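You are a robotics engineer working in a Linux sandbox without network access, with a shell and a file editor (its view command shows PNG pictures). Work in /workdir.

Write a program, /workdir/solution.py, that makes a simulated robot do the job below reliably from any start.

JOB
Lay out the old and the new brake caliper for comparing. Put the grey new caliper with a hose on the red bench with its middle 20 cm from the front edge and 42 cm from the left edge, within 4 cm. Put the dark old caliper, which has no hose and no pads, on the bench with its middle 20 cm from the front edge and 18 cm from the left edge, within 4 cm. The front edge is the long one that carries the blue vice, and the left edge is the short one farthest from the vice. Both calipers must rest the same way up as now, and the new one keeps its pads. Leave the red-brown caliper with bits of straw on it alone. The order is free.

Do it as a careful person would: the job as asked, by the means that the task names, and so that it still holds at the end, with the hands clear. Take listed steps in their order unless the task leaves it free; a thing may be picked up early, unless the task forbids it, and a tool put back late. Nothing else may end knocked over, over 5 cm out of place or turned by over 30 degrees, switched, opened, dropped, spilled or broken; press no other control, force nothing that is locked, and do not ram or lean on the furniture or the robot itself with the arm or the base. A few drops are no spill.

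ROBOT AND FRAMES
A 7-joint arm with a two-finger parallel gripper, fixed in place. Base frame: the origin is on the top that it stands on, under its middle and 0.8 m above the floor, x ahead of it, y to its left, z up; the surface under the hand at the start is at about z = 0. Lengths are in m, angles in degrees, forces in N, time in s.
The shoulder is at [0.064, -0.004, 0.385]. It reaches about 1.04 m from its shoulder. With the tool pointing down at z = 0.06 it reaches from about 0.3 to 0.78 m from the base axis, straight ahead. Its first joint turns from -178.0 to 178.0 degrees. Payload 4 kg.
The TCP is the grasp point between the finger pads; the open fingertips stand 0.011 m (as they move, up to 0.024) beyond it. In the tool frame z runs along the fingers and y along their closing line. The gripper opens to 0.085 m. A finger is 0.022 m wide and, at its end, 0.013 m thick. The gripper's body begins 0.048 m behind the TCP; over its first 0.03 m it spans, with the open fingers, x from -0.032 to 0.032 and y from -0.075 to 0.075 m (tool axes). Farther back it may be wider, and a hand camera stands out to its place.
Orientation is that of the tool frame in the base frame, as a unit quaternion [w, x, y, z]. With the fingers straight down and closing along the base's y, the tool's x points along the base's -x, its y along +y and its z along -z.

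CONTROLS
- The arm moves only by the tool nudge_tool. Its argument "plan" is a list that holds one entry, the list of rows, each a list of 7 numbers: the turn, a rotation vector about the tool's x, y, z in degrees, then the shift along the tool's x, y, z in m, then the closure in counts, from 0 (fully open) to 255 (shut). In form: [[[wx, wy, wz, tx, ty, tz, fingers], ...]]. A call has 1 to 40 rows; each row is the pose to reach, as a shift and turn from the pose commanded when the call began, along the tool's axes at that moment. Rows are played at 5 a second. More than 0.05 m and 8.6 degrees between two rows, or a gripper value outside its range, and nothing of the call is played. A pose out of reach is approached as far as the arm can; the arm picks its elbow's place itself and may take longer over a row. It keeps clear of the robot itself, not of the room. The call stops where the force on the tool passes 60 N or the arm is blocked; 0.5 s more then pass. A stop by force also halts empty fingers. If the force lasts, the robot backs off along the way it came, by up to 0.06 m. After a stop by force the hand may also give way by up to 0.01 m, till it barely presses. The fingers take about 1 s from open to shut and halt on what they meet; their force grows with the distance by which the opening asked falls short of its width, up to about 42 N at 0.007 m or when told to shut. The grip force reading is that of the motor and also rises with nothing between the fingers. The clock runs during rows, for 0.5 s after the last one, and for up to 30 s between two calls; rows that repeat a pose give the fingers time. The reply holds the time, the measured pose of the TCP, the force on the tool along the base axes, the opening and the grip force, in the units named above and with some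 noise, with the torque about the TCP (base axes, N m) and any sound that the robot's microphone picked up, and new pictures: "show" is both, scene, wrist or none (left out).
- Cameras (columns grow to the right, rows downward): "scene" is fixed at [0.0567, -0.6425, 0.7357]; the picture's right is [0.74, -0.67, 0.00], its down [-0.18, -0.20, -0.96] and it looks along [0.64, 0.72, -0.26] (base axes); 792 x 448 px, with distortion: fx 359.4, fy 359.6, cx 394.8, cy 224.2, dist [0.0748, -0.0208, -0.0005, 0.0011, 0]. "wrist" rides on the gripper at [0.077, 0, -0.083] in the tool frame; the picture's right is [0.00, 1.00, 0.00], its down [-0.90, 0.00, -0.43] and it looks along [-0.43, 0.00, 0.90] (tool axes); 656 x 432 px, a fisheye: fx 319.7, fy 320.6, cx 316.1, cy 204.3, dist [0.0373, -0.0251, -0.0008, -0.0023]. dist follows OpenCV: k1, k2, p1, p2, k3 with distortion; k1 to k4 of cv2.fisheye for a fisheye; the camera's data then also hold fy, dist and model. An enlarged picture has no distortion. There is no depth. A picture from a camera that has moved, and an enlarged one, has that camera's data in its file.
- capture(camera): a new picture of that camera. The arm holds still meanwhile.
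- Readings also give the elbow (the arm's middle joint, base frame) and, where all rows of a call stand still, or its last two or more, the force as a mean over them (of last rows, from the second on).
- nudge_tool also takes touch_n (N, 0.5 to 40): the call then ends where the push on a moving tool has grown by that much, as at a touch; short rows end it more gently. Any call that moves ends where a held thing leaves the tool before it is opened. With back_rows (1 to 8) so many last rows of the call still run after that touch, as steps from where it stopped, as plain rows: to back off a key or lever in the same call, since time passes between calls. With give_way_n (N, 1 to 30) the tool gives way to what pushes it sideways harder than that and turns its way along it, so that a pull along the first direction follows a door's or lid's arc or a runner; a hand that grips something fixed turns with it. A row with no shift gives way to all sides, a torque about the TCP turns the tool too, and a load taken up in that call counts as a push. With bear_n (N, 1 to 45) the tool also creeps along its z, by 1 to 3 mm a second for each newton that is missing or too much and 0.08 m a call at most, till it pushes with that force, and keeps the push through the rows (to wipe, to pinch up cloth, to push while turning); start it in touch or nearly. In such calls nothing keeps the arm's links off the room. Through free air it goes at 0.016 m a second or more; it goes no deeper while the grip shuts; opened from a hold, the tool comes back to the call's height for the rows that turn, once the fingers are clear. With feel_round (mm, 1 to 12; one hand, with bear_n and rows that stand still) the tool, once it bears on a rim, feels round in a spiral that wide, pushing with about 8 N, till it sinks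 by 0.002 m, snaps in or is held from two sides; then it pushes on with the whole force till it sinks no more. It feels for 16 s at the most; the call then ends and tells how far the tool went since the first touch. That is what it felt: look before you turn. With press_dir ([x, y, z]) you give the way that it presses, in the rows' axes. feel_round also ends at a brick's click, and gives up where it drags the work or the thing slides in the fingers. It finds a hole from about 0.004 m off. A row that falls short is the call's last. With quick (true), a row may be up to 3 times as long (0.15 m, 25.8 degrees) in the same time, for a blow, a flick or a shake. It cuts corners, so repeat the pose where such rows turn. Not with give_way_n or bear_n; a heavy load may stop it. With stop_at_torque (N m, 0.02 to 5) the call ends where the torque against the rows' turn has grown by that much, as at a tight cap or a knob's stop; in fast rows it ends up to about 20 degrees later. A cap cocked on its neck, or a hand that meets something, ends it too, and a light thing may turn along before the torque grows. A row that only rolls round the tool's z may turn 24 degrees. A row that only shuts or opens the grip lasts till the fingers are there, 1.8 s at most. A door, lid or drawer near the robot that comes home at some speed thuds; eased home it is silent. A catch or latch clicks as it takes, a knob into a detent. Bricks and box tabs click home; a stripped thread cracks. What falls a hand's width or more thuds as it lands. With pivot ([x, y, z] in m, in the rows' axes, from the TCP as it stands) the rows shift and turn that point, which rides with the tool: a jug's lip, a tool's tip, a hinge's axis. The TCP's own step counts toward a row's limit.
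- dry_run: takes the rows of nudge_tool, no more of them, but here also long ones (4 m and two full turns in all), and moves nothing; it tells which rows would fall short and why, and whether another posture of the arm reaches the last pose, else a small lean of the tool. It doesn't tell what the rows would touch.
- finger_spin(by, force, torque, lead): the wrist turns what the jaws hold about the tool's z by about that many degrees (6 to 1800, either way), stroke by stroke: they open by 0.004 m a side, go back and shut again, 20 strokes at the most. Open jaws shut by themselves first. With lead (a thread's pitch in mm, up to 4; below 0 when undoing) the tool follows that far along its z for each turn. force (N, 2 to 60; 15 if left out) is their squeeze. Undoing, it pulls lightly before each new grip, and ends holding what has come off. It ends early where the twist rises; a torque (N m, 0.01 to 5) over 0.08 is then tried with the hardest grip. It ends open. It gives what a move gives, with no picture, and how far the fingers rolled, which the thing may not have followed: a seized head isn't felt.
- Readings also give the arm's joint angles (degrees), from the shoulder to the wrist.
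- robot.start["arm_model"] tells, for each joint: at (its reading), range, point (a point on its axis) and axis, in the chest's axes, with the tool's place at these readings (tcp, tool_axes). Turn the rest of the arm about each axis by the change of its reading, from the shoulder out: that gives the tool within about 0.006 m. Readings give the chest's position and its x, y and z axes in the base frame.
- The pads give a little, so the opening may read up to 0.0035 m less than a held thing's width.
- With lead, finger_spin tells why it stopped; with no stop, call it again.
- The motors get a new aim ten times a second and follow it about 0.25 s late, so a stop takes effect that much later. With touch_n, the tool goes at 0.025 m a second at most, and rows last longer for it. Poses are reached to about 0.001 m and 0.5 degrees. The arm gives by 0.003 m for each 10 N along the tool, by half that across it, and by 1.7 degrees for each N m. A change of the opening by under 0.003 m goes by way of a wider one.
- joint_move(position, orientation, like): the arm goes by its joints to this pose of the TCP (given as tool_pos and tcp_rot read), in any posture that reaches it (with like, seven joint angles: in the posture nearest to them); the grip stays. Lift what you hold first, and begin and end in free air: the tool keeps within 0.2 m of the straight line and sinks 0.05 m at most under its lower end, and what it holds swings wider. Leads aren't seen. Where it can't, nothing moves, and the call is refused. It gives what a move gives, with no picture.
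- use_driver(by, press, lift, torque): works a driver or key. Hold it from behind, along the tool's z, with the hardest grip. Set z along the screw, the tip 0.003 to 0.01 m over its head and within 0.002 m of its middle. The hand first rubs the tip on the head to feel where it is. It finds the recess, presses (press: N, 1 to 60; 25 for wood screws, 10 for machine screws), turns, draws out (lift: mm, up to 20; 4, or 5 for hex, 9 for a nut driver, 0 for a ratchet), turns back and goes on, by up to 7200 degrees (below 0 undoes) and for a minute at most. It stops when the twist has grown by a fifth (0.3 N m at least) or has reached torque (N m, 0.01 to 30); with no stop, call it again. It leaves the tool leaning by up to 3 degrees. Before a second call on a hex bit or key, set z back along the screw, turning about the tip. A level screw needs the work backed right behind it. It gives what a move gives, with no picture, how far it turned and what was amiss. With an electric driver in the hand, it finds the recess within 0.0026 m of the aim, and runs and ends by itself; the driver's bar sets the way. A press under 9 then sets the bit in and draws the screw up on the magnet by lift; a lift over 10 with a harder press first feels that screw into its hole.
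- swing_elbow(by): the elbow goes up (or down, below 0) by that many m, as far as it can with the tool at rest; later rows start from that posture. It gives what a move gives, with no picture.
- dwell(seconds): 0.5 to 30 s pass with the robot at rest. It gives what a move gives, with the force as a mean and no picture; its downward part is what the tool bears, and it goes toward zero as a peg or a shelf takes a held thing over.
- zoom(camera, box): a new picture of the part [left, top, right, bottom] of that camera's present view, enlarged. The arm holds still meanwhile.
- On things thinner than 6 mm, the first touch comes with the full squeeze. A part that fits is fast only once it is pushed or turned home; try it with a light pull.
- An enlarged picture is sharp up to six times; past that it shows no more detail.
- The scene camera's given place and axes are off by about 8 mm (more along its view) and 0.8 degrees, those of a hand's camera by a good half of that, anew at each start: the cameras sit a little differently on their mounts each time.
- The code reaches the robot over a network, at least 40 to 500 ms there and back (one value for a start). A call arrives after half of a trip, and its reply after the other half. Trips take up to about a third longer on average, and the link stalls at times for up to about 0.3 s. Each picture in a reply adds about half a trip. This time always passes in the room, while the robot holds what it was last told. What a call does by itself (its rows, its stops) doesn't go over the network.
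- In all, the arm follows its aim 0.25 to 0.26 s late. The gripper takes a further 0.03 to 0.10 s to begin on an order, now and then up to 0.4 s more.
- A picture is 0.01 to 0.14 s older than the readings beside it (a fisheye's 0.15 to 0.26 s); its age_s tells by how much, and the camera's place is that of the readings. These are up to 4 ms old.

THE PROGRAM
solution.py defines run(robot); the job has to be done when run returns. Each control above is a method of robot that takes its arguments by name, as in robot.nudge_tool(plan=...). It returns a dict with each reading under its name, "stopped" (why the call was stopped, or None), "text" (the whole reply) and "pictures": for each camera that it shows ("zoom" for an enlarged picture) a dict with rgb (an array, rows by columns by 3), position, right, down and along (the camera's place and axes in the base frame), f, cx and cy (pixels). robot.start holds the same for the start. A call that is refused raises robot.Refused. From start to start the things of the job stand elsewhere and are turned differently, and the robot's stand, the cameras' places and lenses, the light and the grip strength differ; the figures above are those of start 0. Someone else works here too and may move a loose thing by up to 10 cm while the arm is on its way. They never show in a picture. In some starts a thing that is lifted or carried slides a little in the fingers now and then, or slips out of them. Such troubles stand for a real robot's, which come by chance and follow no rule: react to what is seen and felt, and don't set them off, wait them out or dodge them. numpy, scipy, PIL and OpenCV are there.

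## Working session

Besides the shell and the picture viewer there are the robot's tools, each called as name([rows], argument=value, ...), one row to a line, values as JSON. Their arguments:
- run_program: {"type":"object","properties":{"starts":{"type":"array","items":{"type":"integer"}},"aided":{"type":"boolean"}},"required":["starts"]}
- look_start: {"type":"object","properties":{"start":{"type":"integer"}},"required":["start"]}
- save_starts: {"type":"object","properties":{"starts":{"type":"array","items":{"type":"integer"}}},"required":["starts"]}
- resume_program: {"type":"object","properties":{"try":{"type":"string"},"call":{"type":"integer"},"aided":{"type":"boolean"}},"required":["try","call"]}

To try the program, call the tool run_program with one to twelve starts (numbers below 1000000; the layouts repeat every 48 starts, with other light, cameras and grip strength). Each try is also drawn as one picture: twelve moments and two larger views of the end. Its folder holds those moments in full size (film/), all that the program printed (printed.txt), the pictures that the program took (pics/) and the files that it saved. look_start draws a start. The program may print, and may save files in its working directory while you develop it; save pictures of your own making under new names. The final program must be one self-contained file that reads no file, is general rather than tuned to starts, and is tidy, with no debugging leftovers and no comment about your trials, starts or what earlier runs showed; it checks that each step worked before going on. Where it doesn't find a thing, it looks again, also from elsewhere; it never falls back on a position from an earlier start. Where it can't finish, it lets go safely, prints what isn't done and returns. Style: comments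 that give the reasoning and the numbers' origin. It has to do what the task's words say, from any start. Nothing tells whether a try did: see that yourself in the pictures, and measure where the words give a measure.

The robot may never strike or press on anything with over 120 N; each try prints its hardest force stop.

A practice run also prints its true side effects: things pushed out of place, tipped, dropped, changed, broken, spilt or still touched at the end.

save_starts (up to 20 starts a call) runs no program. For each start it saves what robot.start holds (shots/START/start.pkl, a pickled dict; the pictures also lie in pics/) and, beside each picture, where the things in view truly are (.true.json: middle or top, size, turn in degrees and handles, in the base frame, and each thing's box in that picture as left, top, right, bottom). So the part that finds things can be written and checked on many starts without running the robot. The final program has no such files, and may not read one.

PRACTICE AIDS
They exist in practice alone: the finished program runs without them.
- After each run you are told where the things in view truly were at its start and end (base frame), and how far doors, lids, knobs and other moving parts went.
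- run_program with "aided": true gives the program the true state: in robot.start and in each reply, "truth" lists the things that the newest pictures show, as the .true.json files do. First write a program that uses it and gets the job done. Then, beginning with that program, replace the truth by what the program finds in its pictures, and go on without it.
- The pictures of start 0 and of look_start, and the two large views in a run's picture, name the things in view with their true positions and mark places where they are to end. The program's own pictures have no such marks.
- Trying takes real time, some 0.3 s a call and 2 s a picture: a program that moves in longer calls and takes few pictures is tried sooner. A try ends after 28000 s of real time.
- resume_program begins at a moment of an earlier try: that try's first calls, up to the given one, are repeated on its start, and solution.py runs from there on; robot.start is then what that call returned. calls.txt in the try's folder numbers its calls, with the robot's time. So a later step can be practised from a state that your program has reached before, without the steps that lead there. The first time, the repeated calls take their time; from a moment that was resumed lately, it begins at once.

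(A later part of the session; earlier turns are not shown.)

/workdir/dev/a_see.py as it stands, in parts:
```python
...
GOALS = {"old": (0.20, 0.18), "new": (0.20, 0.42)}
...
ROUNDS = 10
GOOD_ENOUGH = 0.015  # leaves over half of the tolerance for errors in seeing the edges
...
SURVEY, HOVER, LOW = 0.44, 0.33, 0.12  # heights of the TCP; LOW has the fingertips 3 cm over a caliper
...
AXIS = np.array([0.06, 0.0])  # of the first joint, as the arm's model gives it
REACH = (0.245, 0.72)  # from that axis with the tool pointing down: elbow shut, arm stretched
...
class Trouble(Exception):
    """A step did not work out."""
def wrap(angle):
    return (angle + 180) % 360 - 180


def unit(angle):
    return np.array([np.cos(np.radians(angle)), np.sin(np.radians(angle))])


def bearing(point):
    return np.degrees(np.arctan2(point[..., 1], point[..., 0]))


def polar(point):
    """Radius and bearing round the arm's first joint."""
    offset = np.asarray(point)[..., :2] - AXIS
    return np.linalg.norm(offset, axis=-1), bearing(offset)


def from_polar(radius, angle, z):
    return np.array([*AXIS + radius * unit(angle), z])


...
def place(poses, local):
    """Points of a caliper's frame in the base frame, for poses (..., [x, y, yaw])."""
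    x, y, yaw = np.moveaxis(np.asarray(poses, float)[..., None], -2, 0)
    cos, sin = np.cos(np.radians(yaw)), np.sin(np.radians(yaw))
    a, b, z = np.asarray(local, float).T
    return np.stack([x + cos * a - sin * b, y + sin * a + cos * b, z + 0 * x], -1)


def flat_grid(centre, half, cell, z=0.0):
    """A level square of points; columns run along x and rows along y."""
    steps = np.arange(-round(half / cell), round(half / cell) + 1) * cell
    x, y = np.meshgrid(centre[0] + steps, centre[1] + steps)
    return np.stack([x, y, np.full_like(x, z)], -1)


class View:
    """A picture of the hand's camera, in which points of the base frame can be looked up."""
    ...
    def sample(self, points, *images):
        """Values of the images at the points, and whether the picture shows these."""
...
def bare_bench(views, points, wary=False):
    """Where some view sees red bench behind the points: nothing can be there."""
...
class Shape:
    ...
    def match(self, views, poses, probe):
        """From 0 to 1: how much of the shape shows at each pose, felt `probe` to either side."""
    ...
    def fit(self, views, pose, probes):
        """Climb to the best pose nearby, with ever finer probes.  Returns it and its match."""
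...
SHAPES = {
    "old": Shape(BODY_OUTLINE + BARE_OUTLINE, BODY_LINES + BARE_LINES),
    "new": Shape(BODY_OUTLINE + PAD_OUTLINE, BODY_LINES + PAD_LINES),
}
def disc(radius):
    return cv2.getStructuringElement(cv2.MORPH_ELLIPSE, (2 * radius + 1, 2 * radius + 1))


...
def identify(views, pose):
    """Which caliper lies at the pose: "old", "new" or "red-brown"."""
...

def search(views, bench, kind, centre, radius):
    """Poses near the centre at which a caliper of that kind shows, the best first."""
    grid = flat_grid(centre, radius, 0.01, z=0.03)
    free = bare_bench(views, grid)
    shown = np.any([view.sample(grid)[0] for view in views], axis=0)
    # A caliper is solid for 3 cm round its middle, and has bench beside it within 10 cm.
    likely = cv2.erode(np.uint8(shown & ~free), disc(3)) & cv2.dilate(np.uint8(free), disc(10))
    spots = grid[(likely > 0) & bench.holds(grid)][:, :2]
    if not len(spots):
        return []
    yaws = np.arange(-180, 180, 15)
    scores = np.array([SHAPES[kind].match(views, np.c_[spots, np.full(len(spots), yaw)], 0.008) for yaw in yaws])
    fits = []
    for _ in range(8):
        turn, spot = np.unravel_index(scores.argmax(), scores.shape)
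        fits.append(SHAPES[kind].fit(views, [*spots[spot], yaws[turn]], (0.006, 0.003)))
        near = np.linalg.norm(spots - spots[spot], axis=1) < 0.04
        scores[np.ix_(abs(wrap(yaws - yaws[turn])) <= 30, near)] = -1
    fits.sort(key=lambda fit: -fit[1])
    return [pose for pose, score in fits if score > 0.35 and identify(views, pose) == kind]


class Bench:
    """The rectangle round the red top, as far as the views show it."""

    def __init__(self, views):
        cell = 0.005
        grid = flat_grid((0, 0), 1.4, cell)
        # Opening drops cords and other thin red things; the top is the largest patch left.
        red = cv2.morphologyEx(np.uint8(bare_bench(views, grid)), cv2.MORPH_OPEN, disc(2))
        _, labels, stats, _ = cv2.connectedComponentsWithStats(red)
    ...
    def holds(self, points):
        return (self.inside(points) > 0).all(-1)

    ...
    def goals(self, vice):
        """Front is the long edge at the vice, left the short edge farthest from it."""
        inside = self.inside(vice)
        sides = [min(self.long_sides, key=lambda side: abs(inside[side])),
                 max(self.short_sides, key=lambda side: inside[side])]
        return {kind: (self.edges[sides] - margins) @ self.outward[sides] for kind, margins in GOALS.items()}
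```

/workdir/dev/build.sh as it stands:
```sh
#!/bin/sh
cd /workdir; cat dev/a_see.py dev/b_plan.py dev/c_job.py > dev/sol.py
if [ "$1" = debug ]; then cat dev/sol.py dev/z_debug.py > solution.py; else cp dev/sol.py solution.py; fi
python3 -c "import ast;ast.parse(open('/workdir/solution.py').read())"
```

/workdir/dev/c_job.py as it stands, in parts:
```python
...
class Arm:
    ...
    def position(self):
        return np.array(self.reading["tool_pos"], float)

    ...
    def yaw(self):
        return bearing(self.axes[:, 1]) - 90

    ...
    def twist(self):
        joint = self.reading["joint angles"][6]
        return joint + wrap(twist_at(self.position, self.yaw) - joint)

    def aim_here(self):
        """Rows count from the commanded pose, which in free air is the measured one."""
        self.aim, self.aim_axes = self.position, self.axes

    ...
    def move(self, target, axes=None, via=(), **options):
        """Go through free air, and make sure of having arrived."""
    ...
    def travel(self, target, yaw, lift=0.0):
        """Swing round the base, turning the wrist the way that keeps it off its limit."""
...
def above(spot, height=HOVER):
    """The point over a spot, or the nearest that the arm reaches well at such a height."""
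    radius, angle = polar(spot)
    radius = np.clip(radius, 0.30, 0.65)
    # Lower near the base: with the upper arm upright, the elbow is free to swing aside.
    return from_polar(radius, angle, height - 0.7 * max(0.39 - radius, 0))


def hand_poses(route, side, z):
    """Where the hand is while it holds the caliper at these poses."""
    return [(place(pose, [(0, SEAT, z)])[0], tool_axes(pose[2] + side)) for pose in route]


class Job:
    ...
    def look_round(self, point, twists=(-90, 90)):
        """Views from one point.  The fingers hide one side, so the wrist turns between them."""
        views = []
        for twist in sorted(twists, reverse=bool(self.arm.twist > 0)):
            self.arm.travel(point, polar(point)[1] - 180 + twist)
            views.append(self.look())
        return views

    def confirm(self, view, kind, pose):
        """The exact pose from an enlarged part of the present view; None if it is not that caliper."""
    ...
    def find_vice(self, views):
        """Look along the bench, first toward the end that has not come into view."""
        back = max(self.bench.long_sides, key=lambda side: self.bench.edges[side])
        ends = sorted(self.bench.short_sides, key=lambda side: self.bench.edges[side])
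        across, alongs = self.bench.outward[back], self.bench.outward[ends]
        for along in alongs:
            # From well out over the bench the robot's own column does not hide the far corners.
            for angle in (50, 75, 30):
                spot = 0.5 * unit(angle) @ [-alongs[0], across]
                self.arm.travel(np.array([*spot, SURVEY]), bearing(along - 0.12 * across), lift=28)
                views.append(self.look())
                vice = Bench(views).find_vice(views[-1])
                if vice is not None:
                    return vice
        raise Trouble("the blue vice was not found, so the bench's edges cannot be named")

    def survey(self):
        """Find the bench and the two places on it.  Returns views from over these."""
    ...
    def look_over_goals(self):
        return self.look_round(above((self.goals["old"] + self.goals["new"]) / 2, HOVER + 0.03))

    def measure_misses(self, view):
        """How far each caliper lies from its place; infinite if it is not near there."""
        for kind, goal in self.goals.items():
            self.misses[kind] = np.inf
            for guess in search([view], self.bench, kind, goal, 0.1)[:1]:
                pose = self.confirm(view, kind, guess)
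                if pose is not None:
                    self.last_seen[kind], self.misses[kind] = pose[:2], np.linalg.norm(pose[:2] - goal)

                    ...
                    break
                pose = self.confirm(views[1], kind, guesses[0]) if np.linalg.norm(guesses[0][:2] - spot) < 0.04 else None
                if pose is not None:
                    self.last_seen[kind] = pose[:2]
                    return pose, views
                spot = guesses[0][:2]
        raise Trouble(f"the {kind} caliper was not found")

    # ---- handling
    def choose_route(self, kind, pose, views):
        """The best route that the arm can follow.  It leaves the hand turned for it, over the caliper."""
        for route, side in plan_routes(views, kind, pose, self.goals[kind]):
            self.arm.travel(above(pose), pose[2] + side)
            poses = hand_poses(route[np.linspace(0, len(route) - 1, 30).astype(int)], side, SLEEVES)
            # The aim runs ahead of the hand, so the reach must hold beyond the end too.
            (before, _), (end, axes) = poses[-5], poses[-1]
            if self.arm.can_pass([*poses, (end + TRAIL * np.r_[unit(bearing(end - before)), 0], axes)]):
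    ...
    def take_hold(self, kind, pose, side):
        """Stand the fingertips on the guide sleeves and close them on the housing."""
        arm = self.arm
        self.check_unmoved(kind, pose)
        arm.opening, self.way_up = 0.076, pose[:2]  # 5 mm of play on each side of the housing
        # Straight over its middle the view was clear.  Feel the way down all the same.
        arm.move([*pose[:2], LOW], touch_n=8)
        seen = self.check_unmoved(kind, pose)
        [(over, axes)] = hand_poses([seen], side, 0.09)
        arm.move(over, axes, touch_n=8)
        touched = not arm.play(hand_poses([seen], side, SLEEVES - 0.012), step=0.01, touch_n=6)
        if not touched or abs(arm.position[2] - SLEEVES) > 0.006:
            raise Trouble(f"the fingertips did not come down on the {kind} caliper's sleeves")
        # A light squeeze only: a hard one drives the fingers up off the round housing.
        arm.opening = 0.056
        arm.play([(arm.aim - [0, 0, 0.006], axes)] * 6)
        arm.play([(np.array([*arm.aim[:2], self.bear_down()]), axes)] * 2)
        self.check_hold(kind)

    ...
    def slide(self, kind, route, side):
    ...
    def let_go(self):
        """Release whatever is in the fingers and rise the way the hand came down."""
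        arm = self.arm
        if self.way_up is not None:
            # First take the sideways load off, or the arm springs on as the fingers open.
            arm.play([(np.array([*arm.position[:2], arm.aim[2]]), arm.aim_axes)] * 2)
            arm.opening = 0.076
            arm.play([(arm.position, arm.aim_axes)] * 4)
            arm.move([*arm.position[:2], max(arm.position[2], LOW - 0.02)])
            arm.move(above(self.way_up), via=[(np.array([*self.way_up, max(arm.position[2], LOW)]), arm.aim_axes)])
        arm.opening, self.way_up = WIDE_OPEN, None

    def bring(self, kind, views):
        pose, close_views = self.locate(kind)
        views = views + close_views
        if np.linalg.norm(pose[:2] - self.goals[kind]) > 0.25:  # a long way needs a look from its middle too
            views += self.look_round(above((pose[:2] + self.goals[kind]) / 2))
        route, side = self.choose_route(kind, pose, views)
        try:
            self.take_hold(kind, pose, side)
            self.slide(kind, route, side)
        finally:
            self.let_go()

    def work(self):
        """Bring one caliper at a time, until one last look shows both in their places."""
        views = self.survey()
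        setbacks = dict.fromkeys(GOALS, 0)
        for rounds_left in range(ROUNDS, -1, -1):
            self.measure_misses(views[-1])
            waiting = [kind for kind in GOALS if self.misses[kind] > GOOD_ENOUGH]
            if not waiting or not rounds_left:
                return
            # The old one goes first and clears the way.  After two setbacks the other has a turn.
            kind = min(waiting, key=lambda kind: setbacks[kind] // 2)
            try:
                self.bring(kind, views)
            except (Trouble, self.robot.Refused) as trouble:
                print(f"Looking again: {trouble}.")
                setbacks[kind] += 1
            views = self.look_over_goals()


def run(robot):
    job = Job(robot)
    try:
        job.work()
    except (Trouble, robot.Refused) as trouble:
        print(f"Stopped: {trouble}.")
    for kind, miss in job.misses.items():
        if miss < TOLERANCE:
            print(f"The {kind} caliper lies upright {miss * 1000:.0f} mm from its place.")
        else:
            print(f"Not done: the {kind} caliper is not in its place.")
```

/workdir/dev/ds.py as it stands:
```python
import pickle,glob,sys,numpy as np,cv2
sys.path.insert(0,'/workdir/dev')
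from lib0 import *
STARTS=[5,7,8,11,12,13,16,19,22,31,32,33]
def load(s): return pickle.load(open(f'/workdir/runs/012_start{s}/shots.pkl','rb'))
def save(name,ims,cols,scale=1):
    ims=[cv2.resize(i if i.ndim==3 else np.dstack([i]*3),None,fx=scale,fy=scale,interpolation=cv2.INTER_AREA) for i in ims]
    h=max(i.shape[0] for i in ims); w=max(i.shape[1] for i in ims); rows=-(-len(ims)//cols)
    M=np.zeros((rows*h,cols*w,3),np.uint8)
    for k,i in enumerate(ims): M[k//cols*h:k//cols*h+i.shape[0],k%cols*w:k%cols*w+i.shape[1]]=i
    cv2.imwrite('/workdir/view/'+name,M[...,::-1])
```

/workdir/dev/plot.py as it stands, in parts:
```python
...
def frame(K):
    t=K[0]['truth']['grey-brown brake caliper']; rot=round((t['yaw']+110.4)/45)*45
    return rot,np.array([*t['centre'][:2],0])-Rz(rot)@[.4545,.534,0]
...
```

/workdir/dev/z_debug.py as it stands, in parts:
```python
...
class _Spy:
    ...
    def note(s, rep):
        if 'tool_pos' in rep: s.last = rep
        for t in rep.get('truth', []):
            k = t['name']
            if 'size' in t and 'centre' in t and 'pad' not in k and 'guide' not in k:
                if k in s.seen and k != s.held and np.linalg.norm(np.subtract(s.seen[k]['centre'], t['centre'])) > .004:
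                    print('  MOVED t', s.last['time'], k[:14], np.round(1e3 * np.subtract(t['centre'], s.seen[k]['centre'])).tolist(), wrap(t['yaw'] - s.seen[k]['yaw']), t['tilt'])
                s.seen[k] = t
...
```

View /workdir/runs/018_start33/film.png

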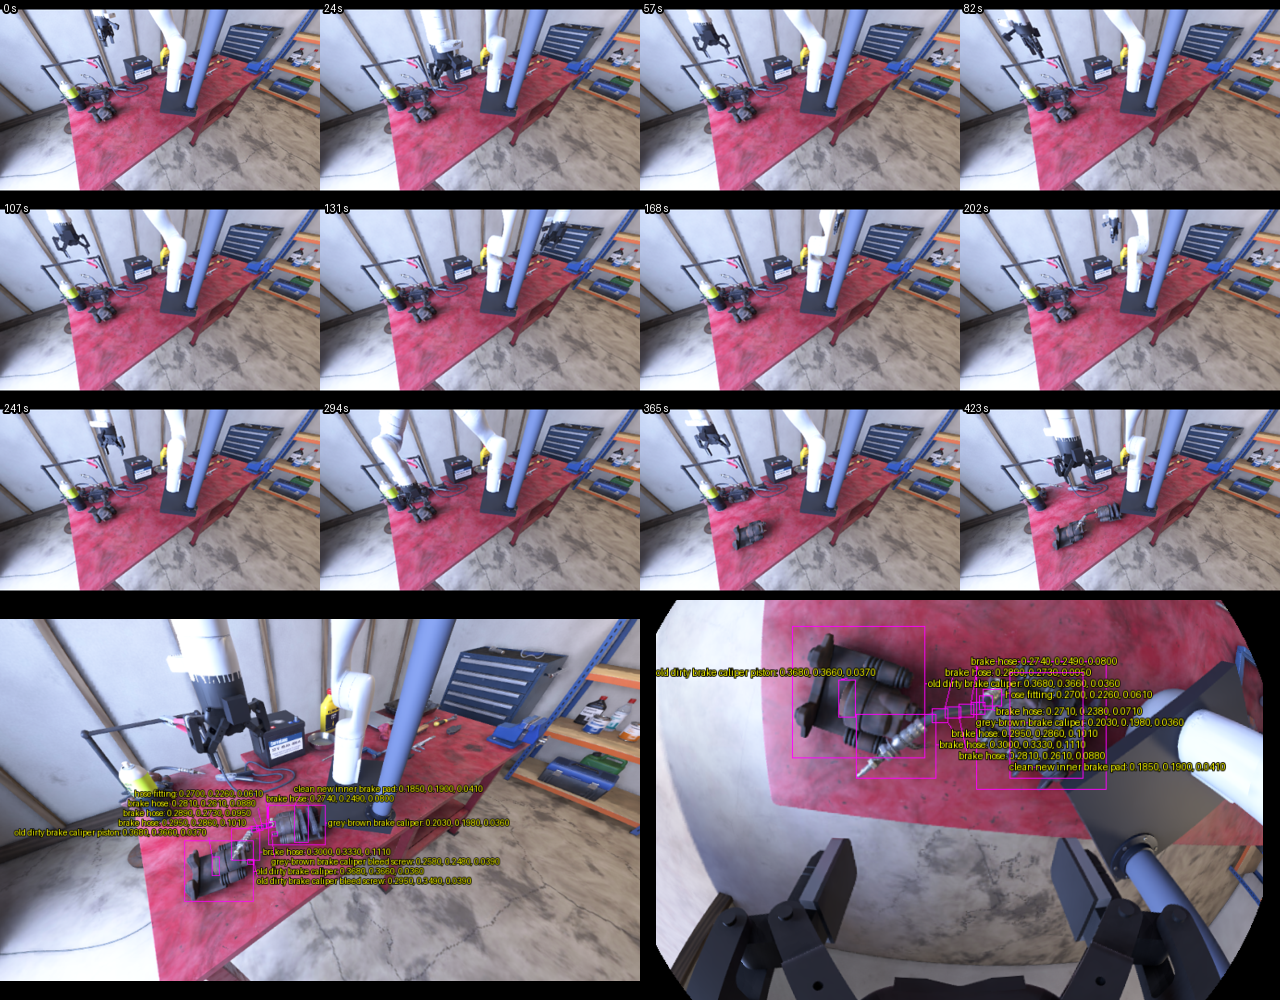

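```bash
cd /workdir && python3 - <<'E'
import pickle,glob,numpy as np
R=[]
for f in sorted(glob.glob('shots/*/start.pkl')):
    s=pickle.load(open(f,'rb')); p=s['tool_pos']; R.append((np.hypot(p[0]-.06,p[1]),np.degrees(np.arctan2(p[1],p[0]-.06)),p[2],s['joint angles'][6]))
R=np.array(R); print(len(R),R.min(0),R.max(0))

p='dev/a_see.py'; s=open(p).read()
a=s.index('def search('); b=s.index('class Bench:')
s=s[:a]+'''YAWS = np.arange(-180, 180, 15)


def scan(views, bench, kind, centre, radius):
    """Spots near the centre where a caliper could lie, and how well it matches there at each yaw."""
    grid = flat_grid(centre, radius, 0.01, z=0.03)
    free = bare_bench(views, grid)
    shown = np.any([view.sample(grid)[0] for view in views], axis=0)
    # A caliper is solid for 3 cm round its middle, and has bench beside it within 10 cm.
    likely = cv2.erode(np.uint8(shown & ~free), disc(3)) & cv2.dilate(np.uint8(free), disc(10))
    spots = grid[(likely > 0) & bench.holds(grid)][:, :2]
    if not len(spots):
        return spots, None
    return spots, np.array([SHAPES[kind].match(views, np.c_[spots, np.full(len(spots), yaw)], 0.008) for yaw in YAWS])


def likely_spots(views, bench, kind):
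    """Up to six separate spots within reach that deserve a closer look, the likeliest first."""
    spots, scores = scan(views, bench, kind, AXIS, REACH[1])
    for _ in range(6):
        if len(spots):
            best = spots[scores.max(0).argmax()]
            yield best
            apart = np.linalg.norm(spots - best, axis=1) > 0.13
            spots, scores = spots[apart], scores[:, apart]


def search(views, bench, kind, centre, radius):
    """The pose near the centre at which a caliper of that kind shows best in one of the views, or None."""
    fits = []
    for index, view in enumerate(views):
        spots, scores = scan([view], bench, kind, centre, radius)
        for _ in range(8 if len(spots) else 0):
            turn, spot = np.unravel_index(scores.argmax(), scores.shape)
            pose, score = SHAPES[kind].fit([view], [*spots[spot], YAWS[turn]], (0.006, 0.003))
            if score > 0.45 and identify([view], pose) == kind:
                fits.append((score + 0.1 * index, pose))  # it may have been moved: a later view leads
            near = np.linalg.norm(spots - spots[spot], axis=1) < 0.04
            scores[np.ix_(abs(wrap(YAWS - YAWS[turn])) <= 30, near)] = -1
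    return max(fits, key=lambda fit: fit[0])[1] if fits else None


'''+s[b:]
open(p,'w').write(s)

p='dev/c_job.py'; s=open(p).read()
s=s.replace('''def hand_poses(''','''def close_above(spot):
    """The lowest point over a spot from which to look at a caliper."""
    # With the elbow shut the TCP keeps REACH[0] from a point 0.08 high on the first joint's axis.
    rise = np.sqrt(max((REACH[0] + 0.02) ** 2 - polar(spot)[0] ** 2, 0))
    return np.array([*spot[:2], max(LOW, 0.08 + rise)])


def hand_poses(''')
s=s.replace("arm.move([*pose[:2], LOW], touch_n=8)","arm.move(close_above(pose), touch_n=8)")
s=s.replace('''            arm.move([*arm.position[:2], max(arm.position[2], LOW - 0.02)])
            arm.move(above(self.way_up), via=[(np.array([*self.way_up, max(arm.position[2], LOW)]), arm.aim_axes)])
''','''            arm.aim_here()
            via = [[*arm.position[:2], LOW - 0.02], close_above(self.way_up)]
            arm.move(above(self.way_up), via=[(np.array(point), arm.axes) for point in via if point[2] > arm.position[2]])
''')
s=s.replace('''                spot = 0.5 * unit(angle) @ [-alongs[0], across]
                self.arm.travel(np.array([*spot, SURVEY]), bearing(along - 0.12 * across), lift=28)
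''','''                point = from_polar(0.43, bearing(unit(angle) @ [-alongs[0], across]), SURVEY)
                self.arm.travel(point, bearing(along - 0.12 * across), lift=28)
''')
a=s.index('    def measure_misses('); b=s.index('    # ---- handling')
s=s[:a]+'''    def note(self, kind, pose):
        self.last_seen[kind], self.misses[kind] = pose[:2], np.linalg.norm(pose[:2] - self.goals[kind])

    def measure_misses(self, view):
        """Note how far each caliper lies from its place, if it is near there."""
        for kind, goal in self.goals.items():
            guess = search([view], self.bench, kind, goal, 0.1)
            pose = None if guess is None else self.confirm(view, kind, guess)
            if pose is not None:
                self.note(kind, pose)

    def places_to_look(self, kind):
        if kind in self.last_seen:
            yield self.last_seen[kind]
        yield from likely_spots(self.overview, self.bench, kind)
        # Failing that, all of the bench within reach, outward from the caliper's place.
        spots = [from_polar(0.58 if angle % 2 else 0.38, angle, 0)[:2] for angle in range(-165, 166, 15)]
        yield from sorted(filter(self.bench.holds, spots), key=lambda spot: np.linalg.norm(spot - self.goals[kind]))

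    def locate(self, kind):
        """The caliper's pose as seen just now from straight above, and the views from there."""
        for spot in self.places_to_look(kind):
            for _ in range(3):
                views = self.look_round(above(spot))
                guess = search(views, self.bench, kind, spot, 0.2)  # it may have been moved by 10 cm
                if guess is None:
                    break
                if np.linalg.norm(guess[:2] - spot) < 0.04:
                    pose = self.confirm(views[-1], kind, guess)
                    if pose is None:
                        break
                    self.note(kind, pose)
                    return pose, views
                spot = guess[:2]
        raise Trouble(f"the {kind} caliper was not found")

'''+s[b:]
a=s.index('    def bring('); b=s.index('def run(')
s=s[:a]+'''    def bring(self, kind, views):
        pose, close_views = self.locate(kind)
        if self.misses[kind] <= GOOD_ENOUGH:
            return
        views = views + close_views
        if self.misses[kind] > 0.25:  # a long way needs a look from its middle too
            views += self.look_round(above((pose[:2] + self.goals[kind]) / 2))
        route, side = self.choose_route(kind, pose, views)
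        self.misses = dict.fromkeys(GOALS, np.inf)  # from here on, either may get shifted
        self.take_hold(kind, pose, side)
        self.slide(kind, route, side)

    def work(self):
        """Bring one caliper at a time, until both have been seen in their places."""
        views = self.survey()
        setbacks = dict.fromkeys(GOALS, 0)
        for rounds_left in range(ROUNDS, -1, -1):
            self.measure_misses(views[-1])
            waiting = [kind for kind in GOALS if self.misses[kind] > GOOD_ENOUGH]
            if not waiting or not rounds_left:
                return
            # The old one goes first and clears the way.  After two setbacks the other has a turn.
            kind = min(waiting, key=lambda kind: setbacks[kind] // 2)
            try:
                self.bring(kind, views)
            except (Trouble, self.robot.Refused) as trouble:
                print(f"Looking again: {trouble}.")
                setbacks[kind] += 1
            self.let_go()
            views = self.look_over_goals()


'''+s[b:]
open(p,'w').write(s)
E
dev/build.sh debug; cat > dev/t18.py <<'E'
import sys; sys.path.insert(0,'dev')
from plot import *
N={'new':'grey-brown brake caliper','old':'old dirty brake caliper'}
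for d in sys.argv[1:]:
    K=pickle.load(open(f'runs/{d}/keep.pkl','rb')); rot,o=frame(K); k=K[0]
    V=[View(*v,k['mount']) for v in k['views']]; b=Bench(V)
    for kind in N:
        t=k['truth'][N[kind]]; t0=time.time()
        print(d,kind,[int(100*np.linalg.norm(q-t['centre'][:2])) for q in likely_spots(V,b,kind)],'%.0fs'%(time.time()-t0))
E
python3 dev/t18.py 018_start33 018_start0 018_start8 018_start12 017_start5
```

```text
40 [   0.369168   -113.12460111    0.2506     -144.        ] [  0.52634233 121.74047809   0.3588     140.7       ]
018_start33 new [0, 61, 16, 26, 59, 107] 5s
018_start33 old [23, 73, 32, 2, 112, 48] 5s
018_start0 new [32, 0, 16, 63, 37, 16] 5s
018_start0 old [0, 38, 27, 77, 54, 115] 5s
018_start8 new [0, 28, 66, 91, 35, 63] 4s
018_start8 old [0, 28, 78, 53, 83, 53] 3s
018_start12 new [29, 0, 66, 38, 16, 14] 4s
018_start12 old [0, 29, 79, 55, 41, 31] 4s
017_start5 new [26, 0, 63, 17, 111, 34] 6s
017_start5 old [0, 26, 76, 32, 52, 48] 4s
```

```bash
cd /workdir && python3 - <<'E'
p='dev/a_see.py'; s=open(p).read()
a=s.index('def likely_spots('); b=s.index('def search(')
s=s[:a]+'''def likely_spots(views, bench, kind, here):
    """Up to six separate spots within reach that deserve a closer look; of equals, the nearest first."""
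    spots, scores = scan(views, bench, kind, AXIS, REACH[1])
    for _ in range(6):
        if len(spots):
            best = spots[np.argmax(scores.max(0) - 0.4 * np.linalg.norm(spots - here, axis=1))]
            yield best
            apart = np.linalg.norm(spots - best, axis=1) > 0.13
            spots, scores = spots[apart], scores[:, apart]


'''+s[b:]
open(p,'w').write(s)
p='dev/c_job.py'; s=open(p).read()
s=s.replace("likely_spots(self.overview, self.bench, kind)","likely_spots(self.overview, self.bench, kind, self.goals[kind])")
open(p,'w').write(s)
E
sed -i "s/likely_spots(V,b,kind)/likely_spots(V,b,kind,k['goals'][kind])/" dev/t18.py; dev/build.sh debug; python3 dev/t18.py 018_start33 018_start0 018_start8 018_start12 017_start5
```

```text
018_start33 new [0, 26, 59, 61, 66, 16] 5s
018_start33 old [23, 2, 29, 48, 73, 48] 4s
018_start0 new [32, 0, 16, 63, 37, 67] 5s
018_start0 old [0, 27, 38, 54, 76, 29] 4s
018_start8 new [0, 28, 66, 63, 34, 91] 4s
018_start8 old [0, 28, 78, 53, 52, 83] 3s
018_start12 new [29, 0, 63, 61, 38, 16] 4s
018_start12 old [0, 25, 55, 41, 79, 31] 3s
017_start5 new [26, 0, 62, 63, 34, 17] 4s
017_start5 old [0, 26, 32, 48, 76, 52] 4s
```

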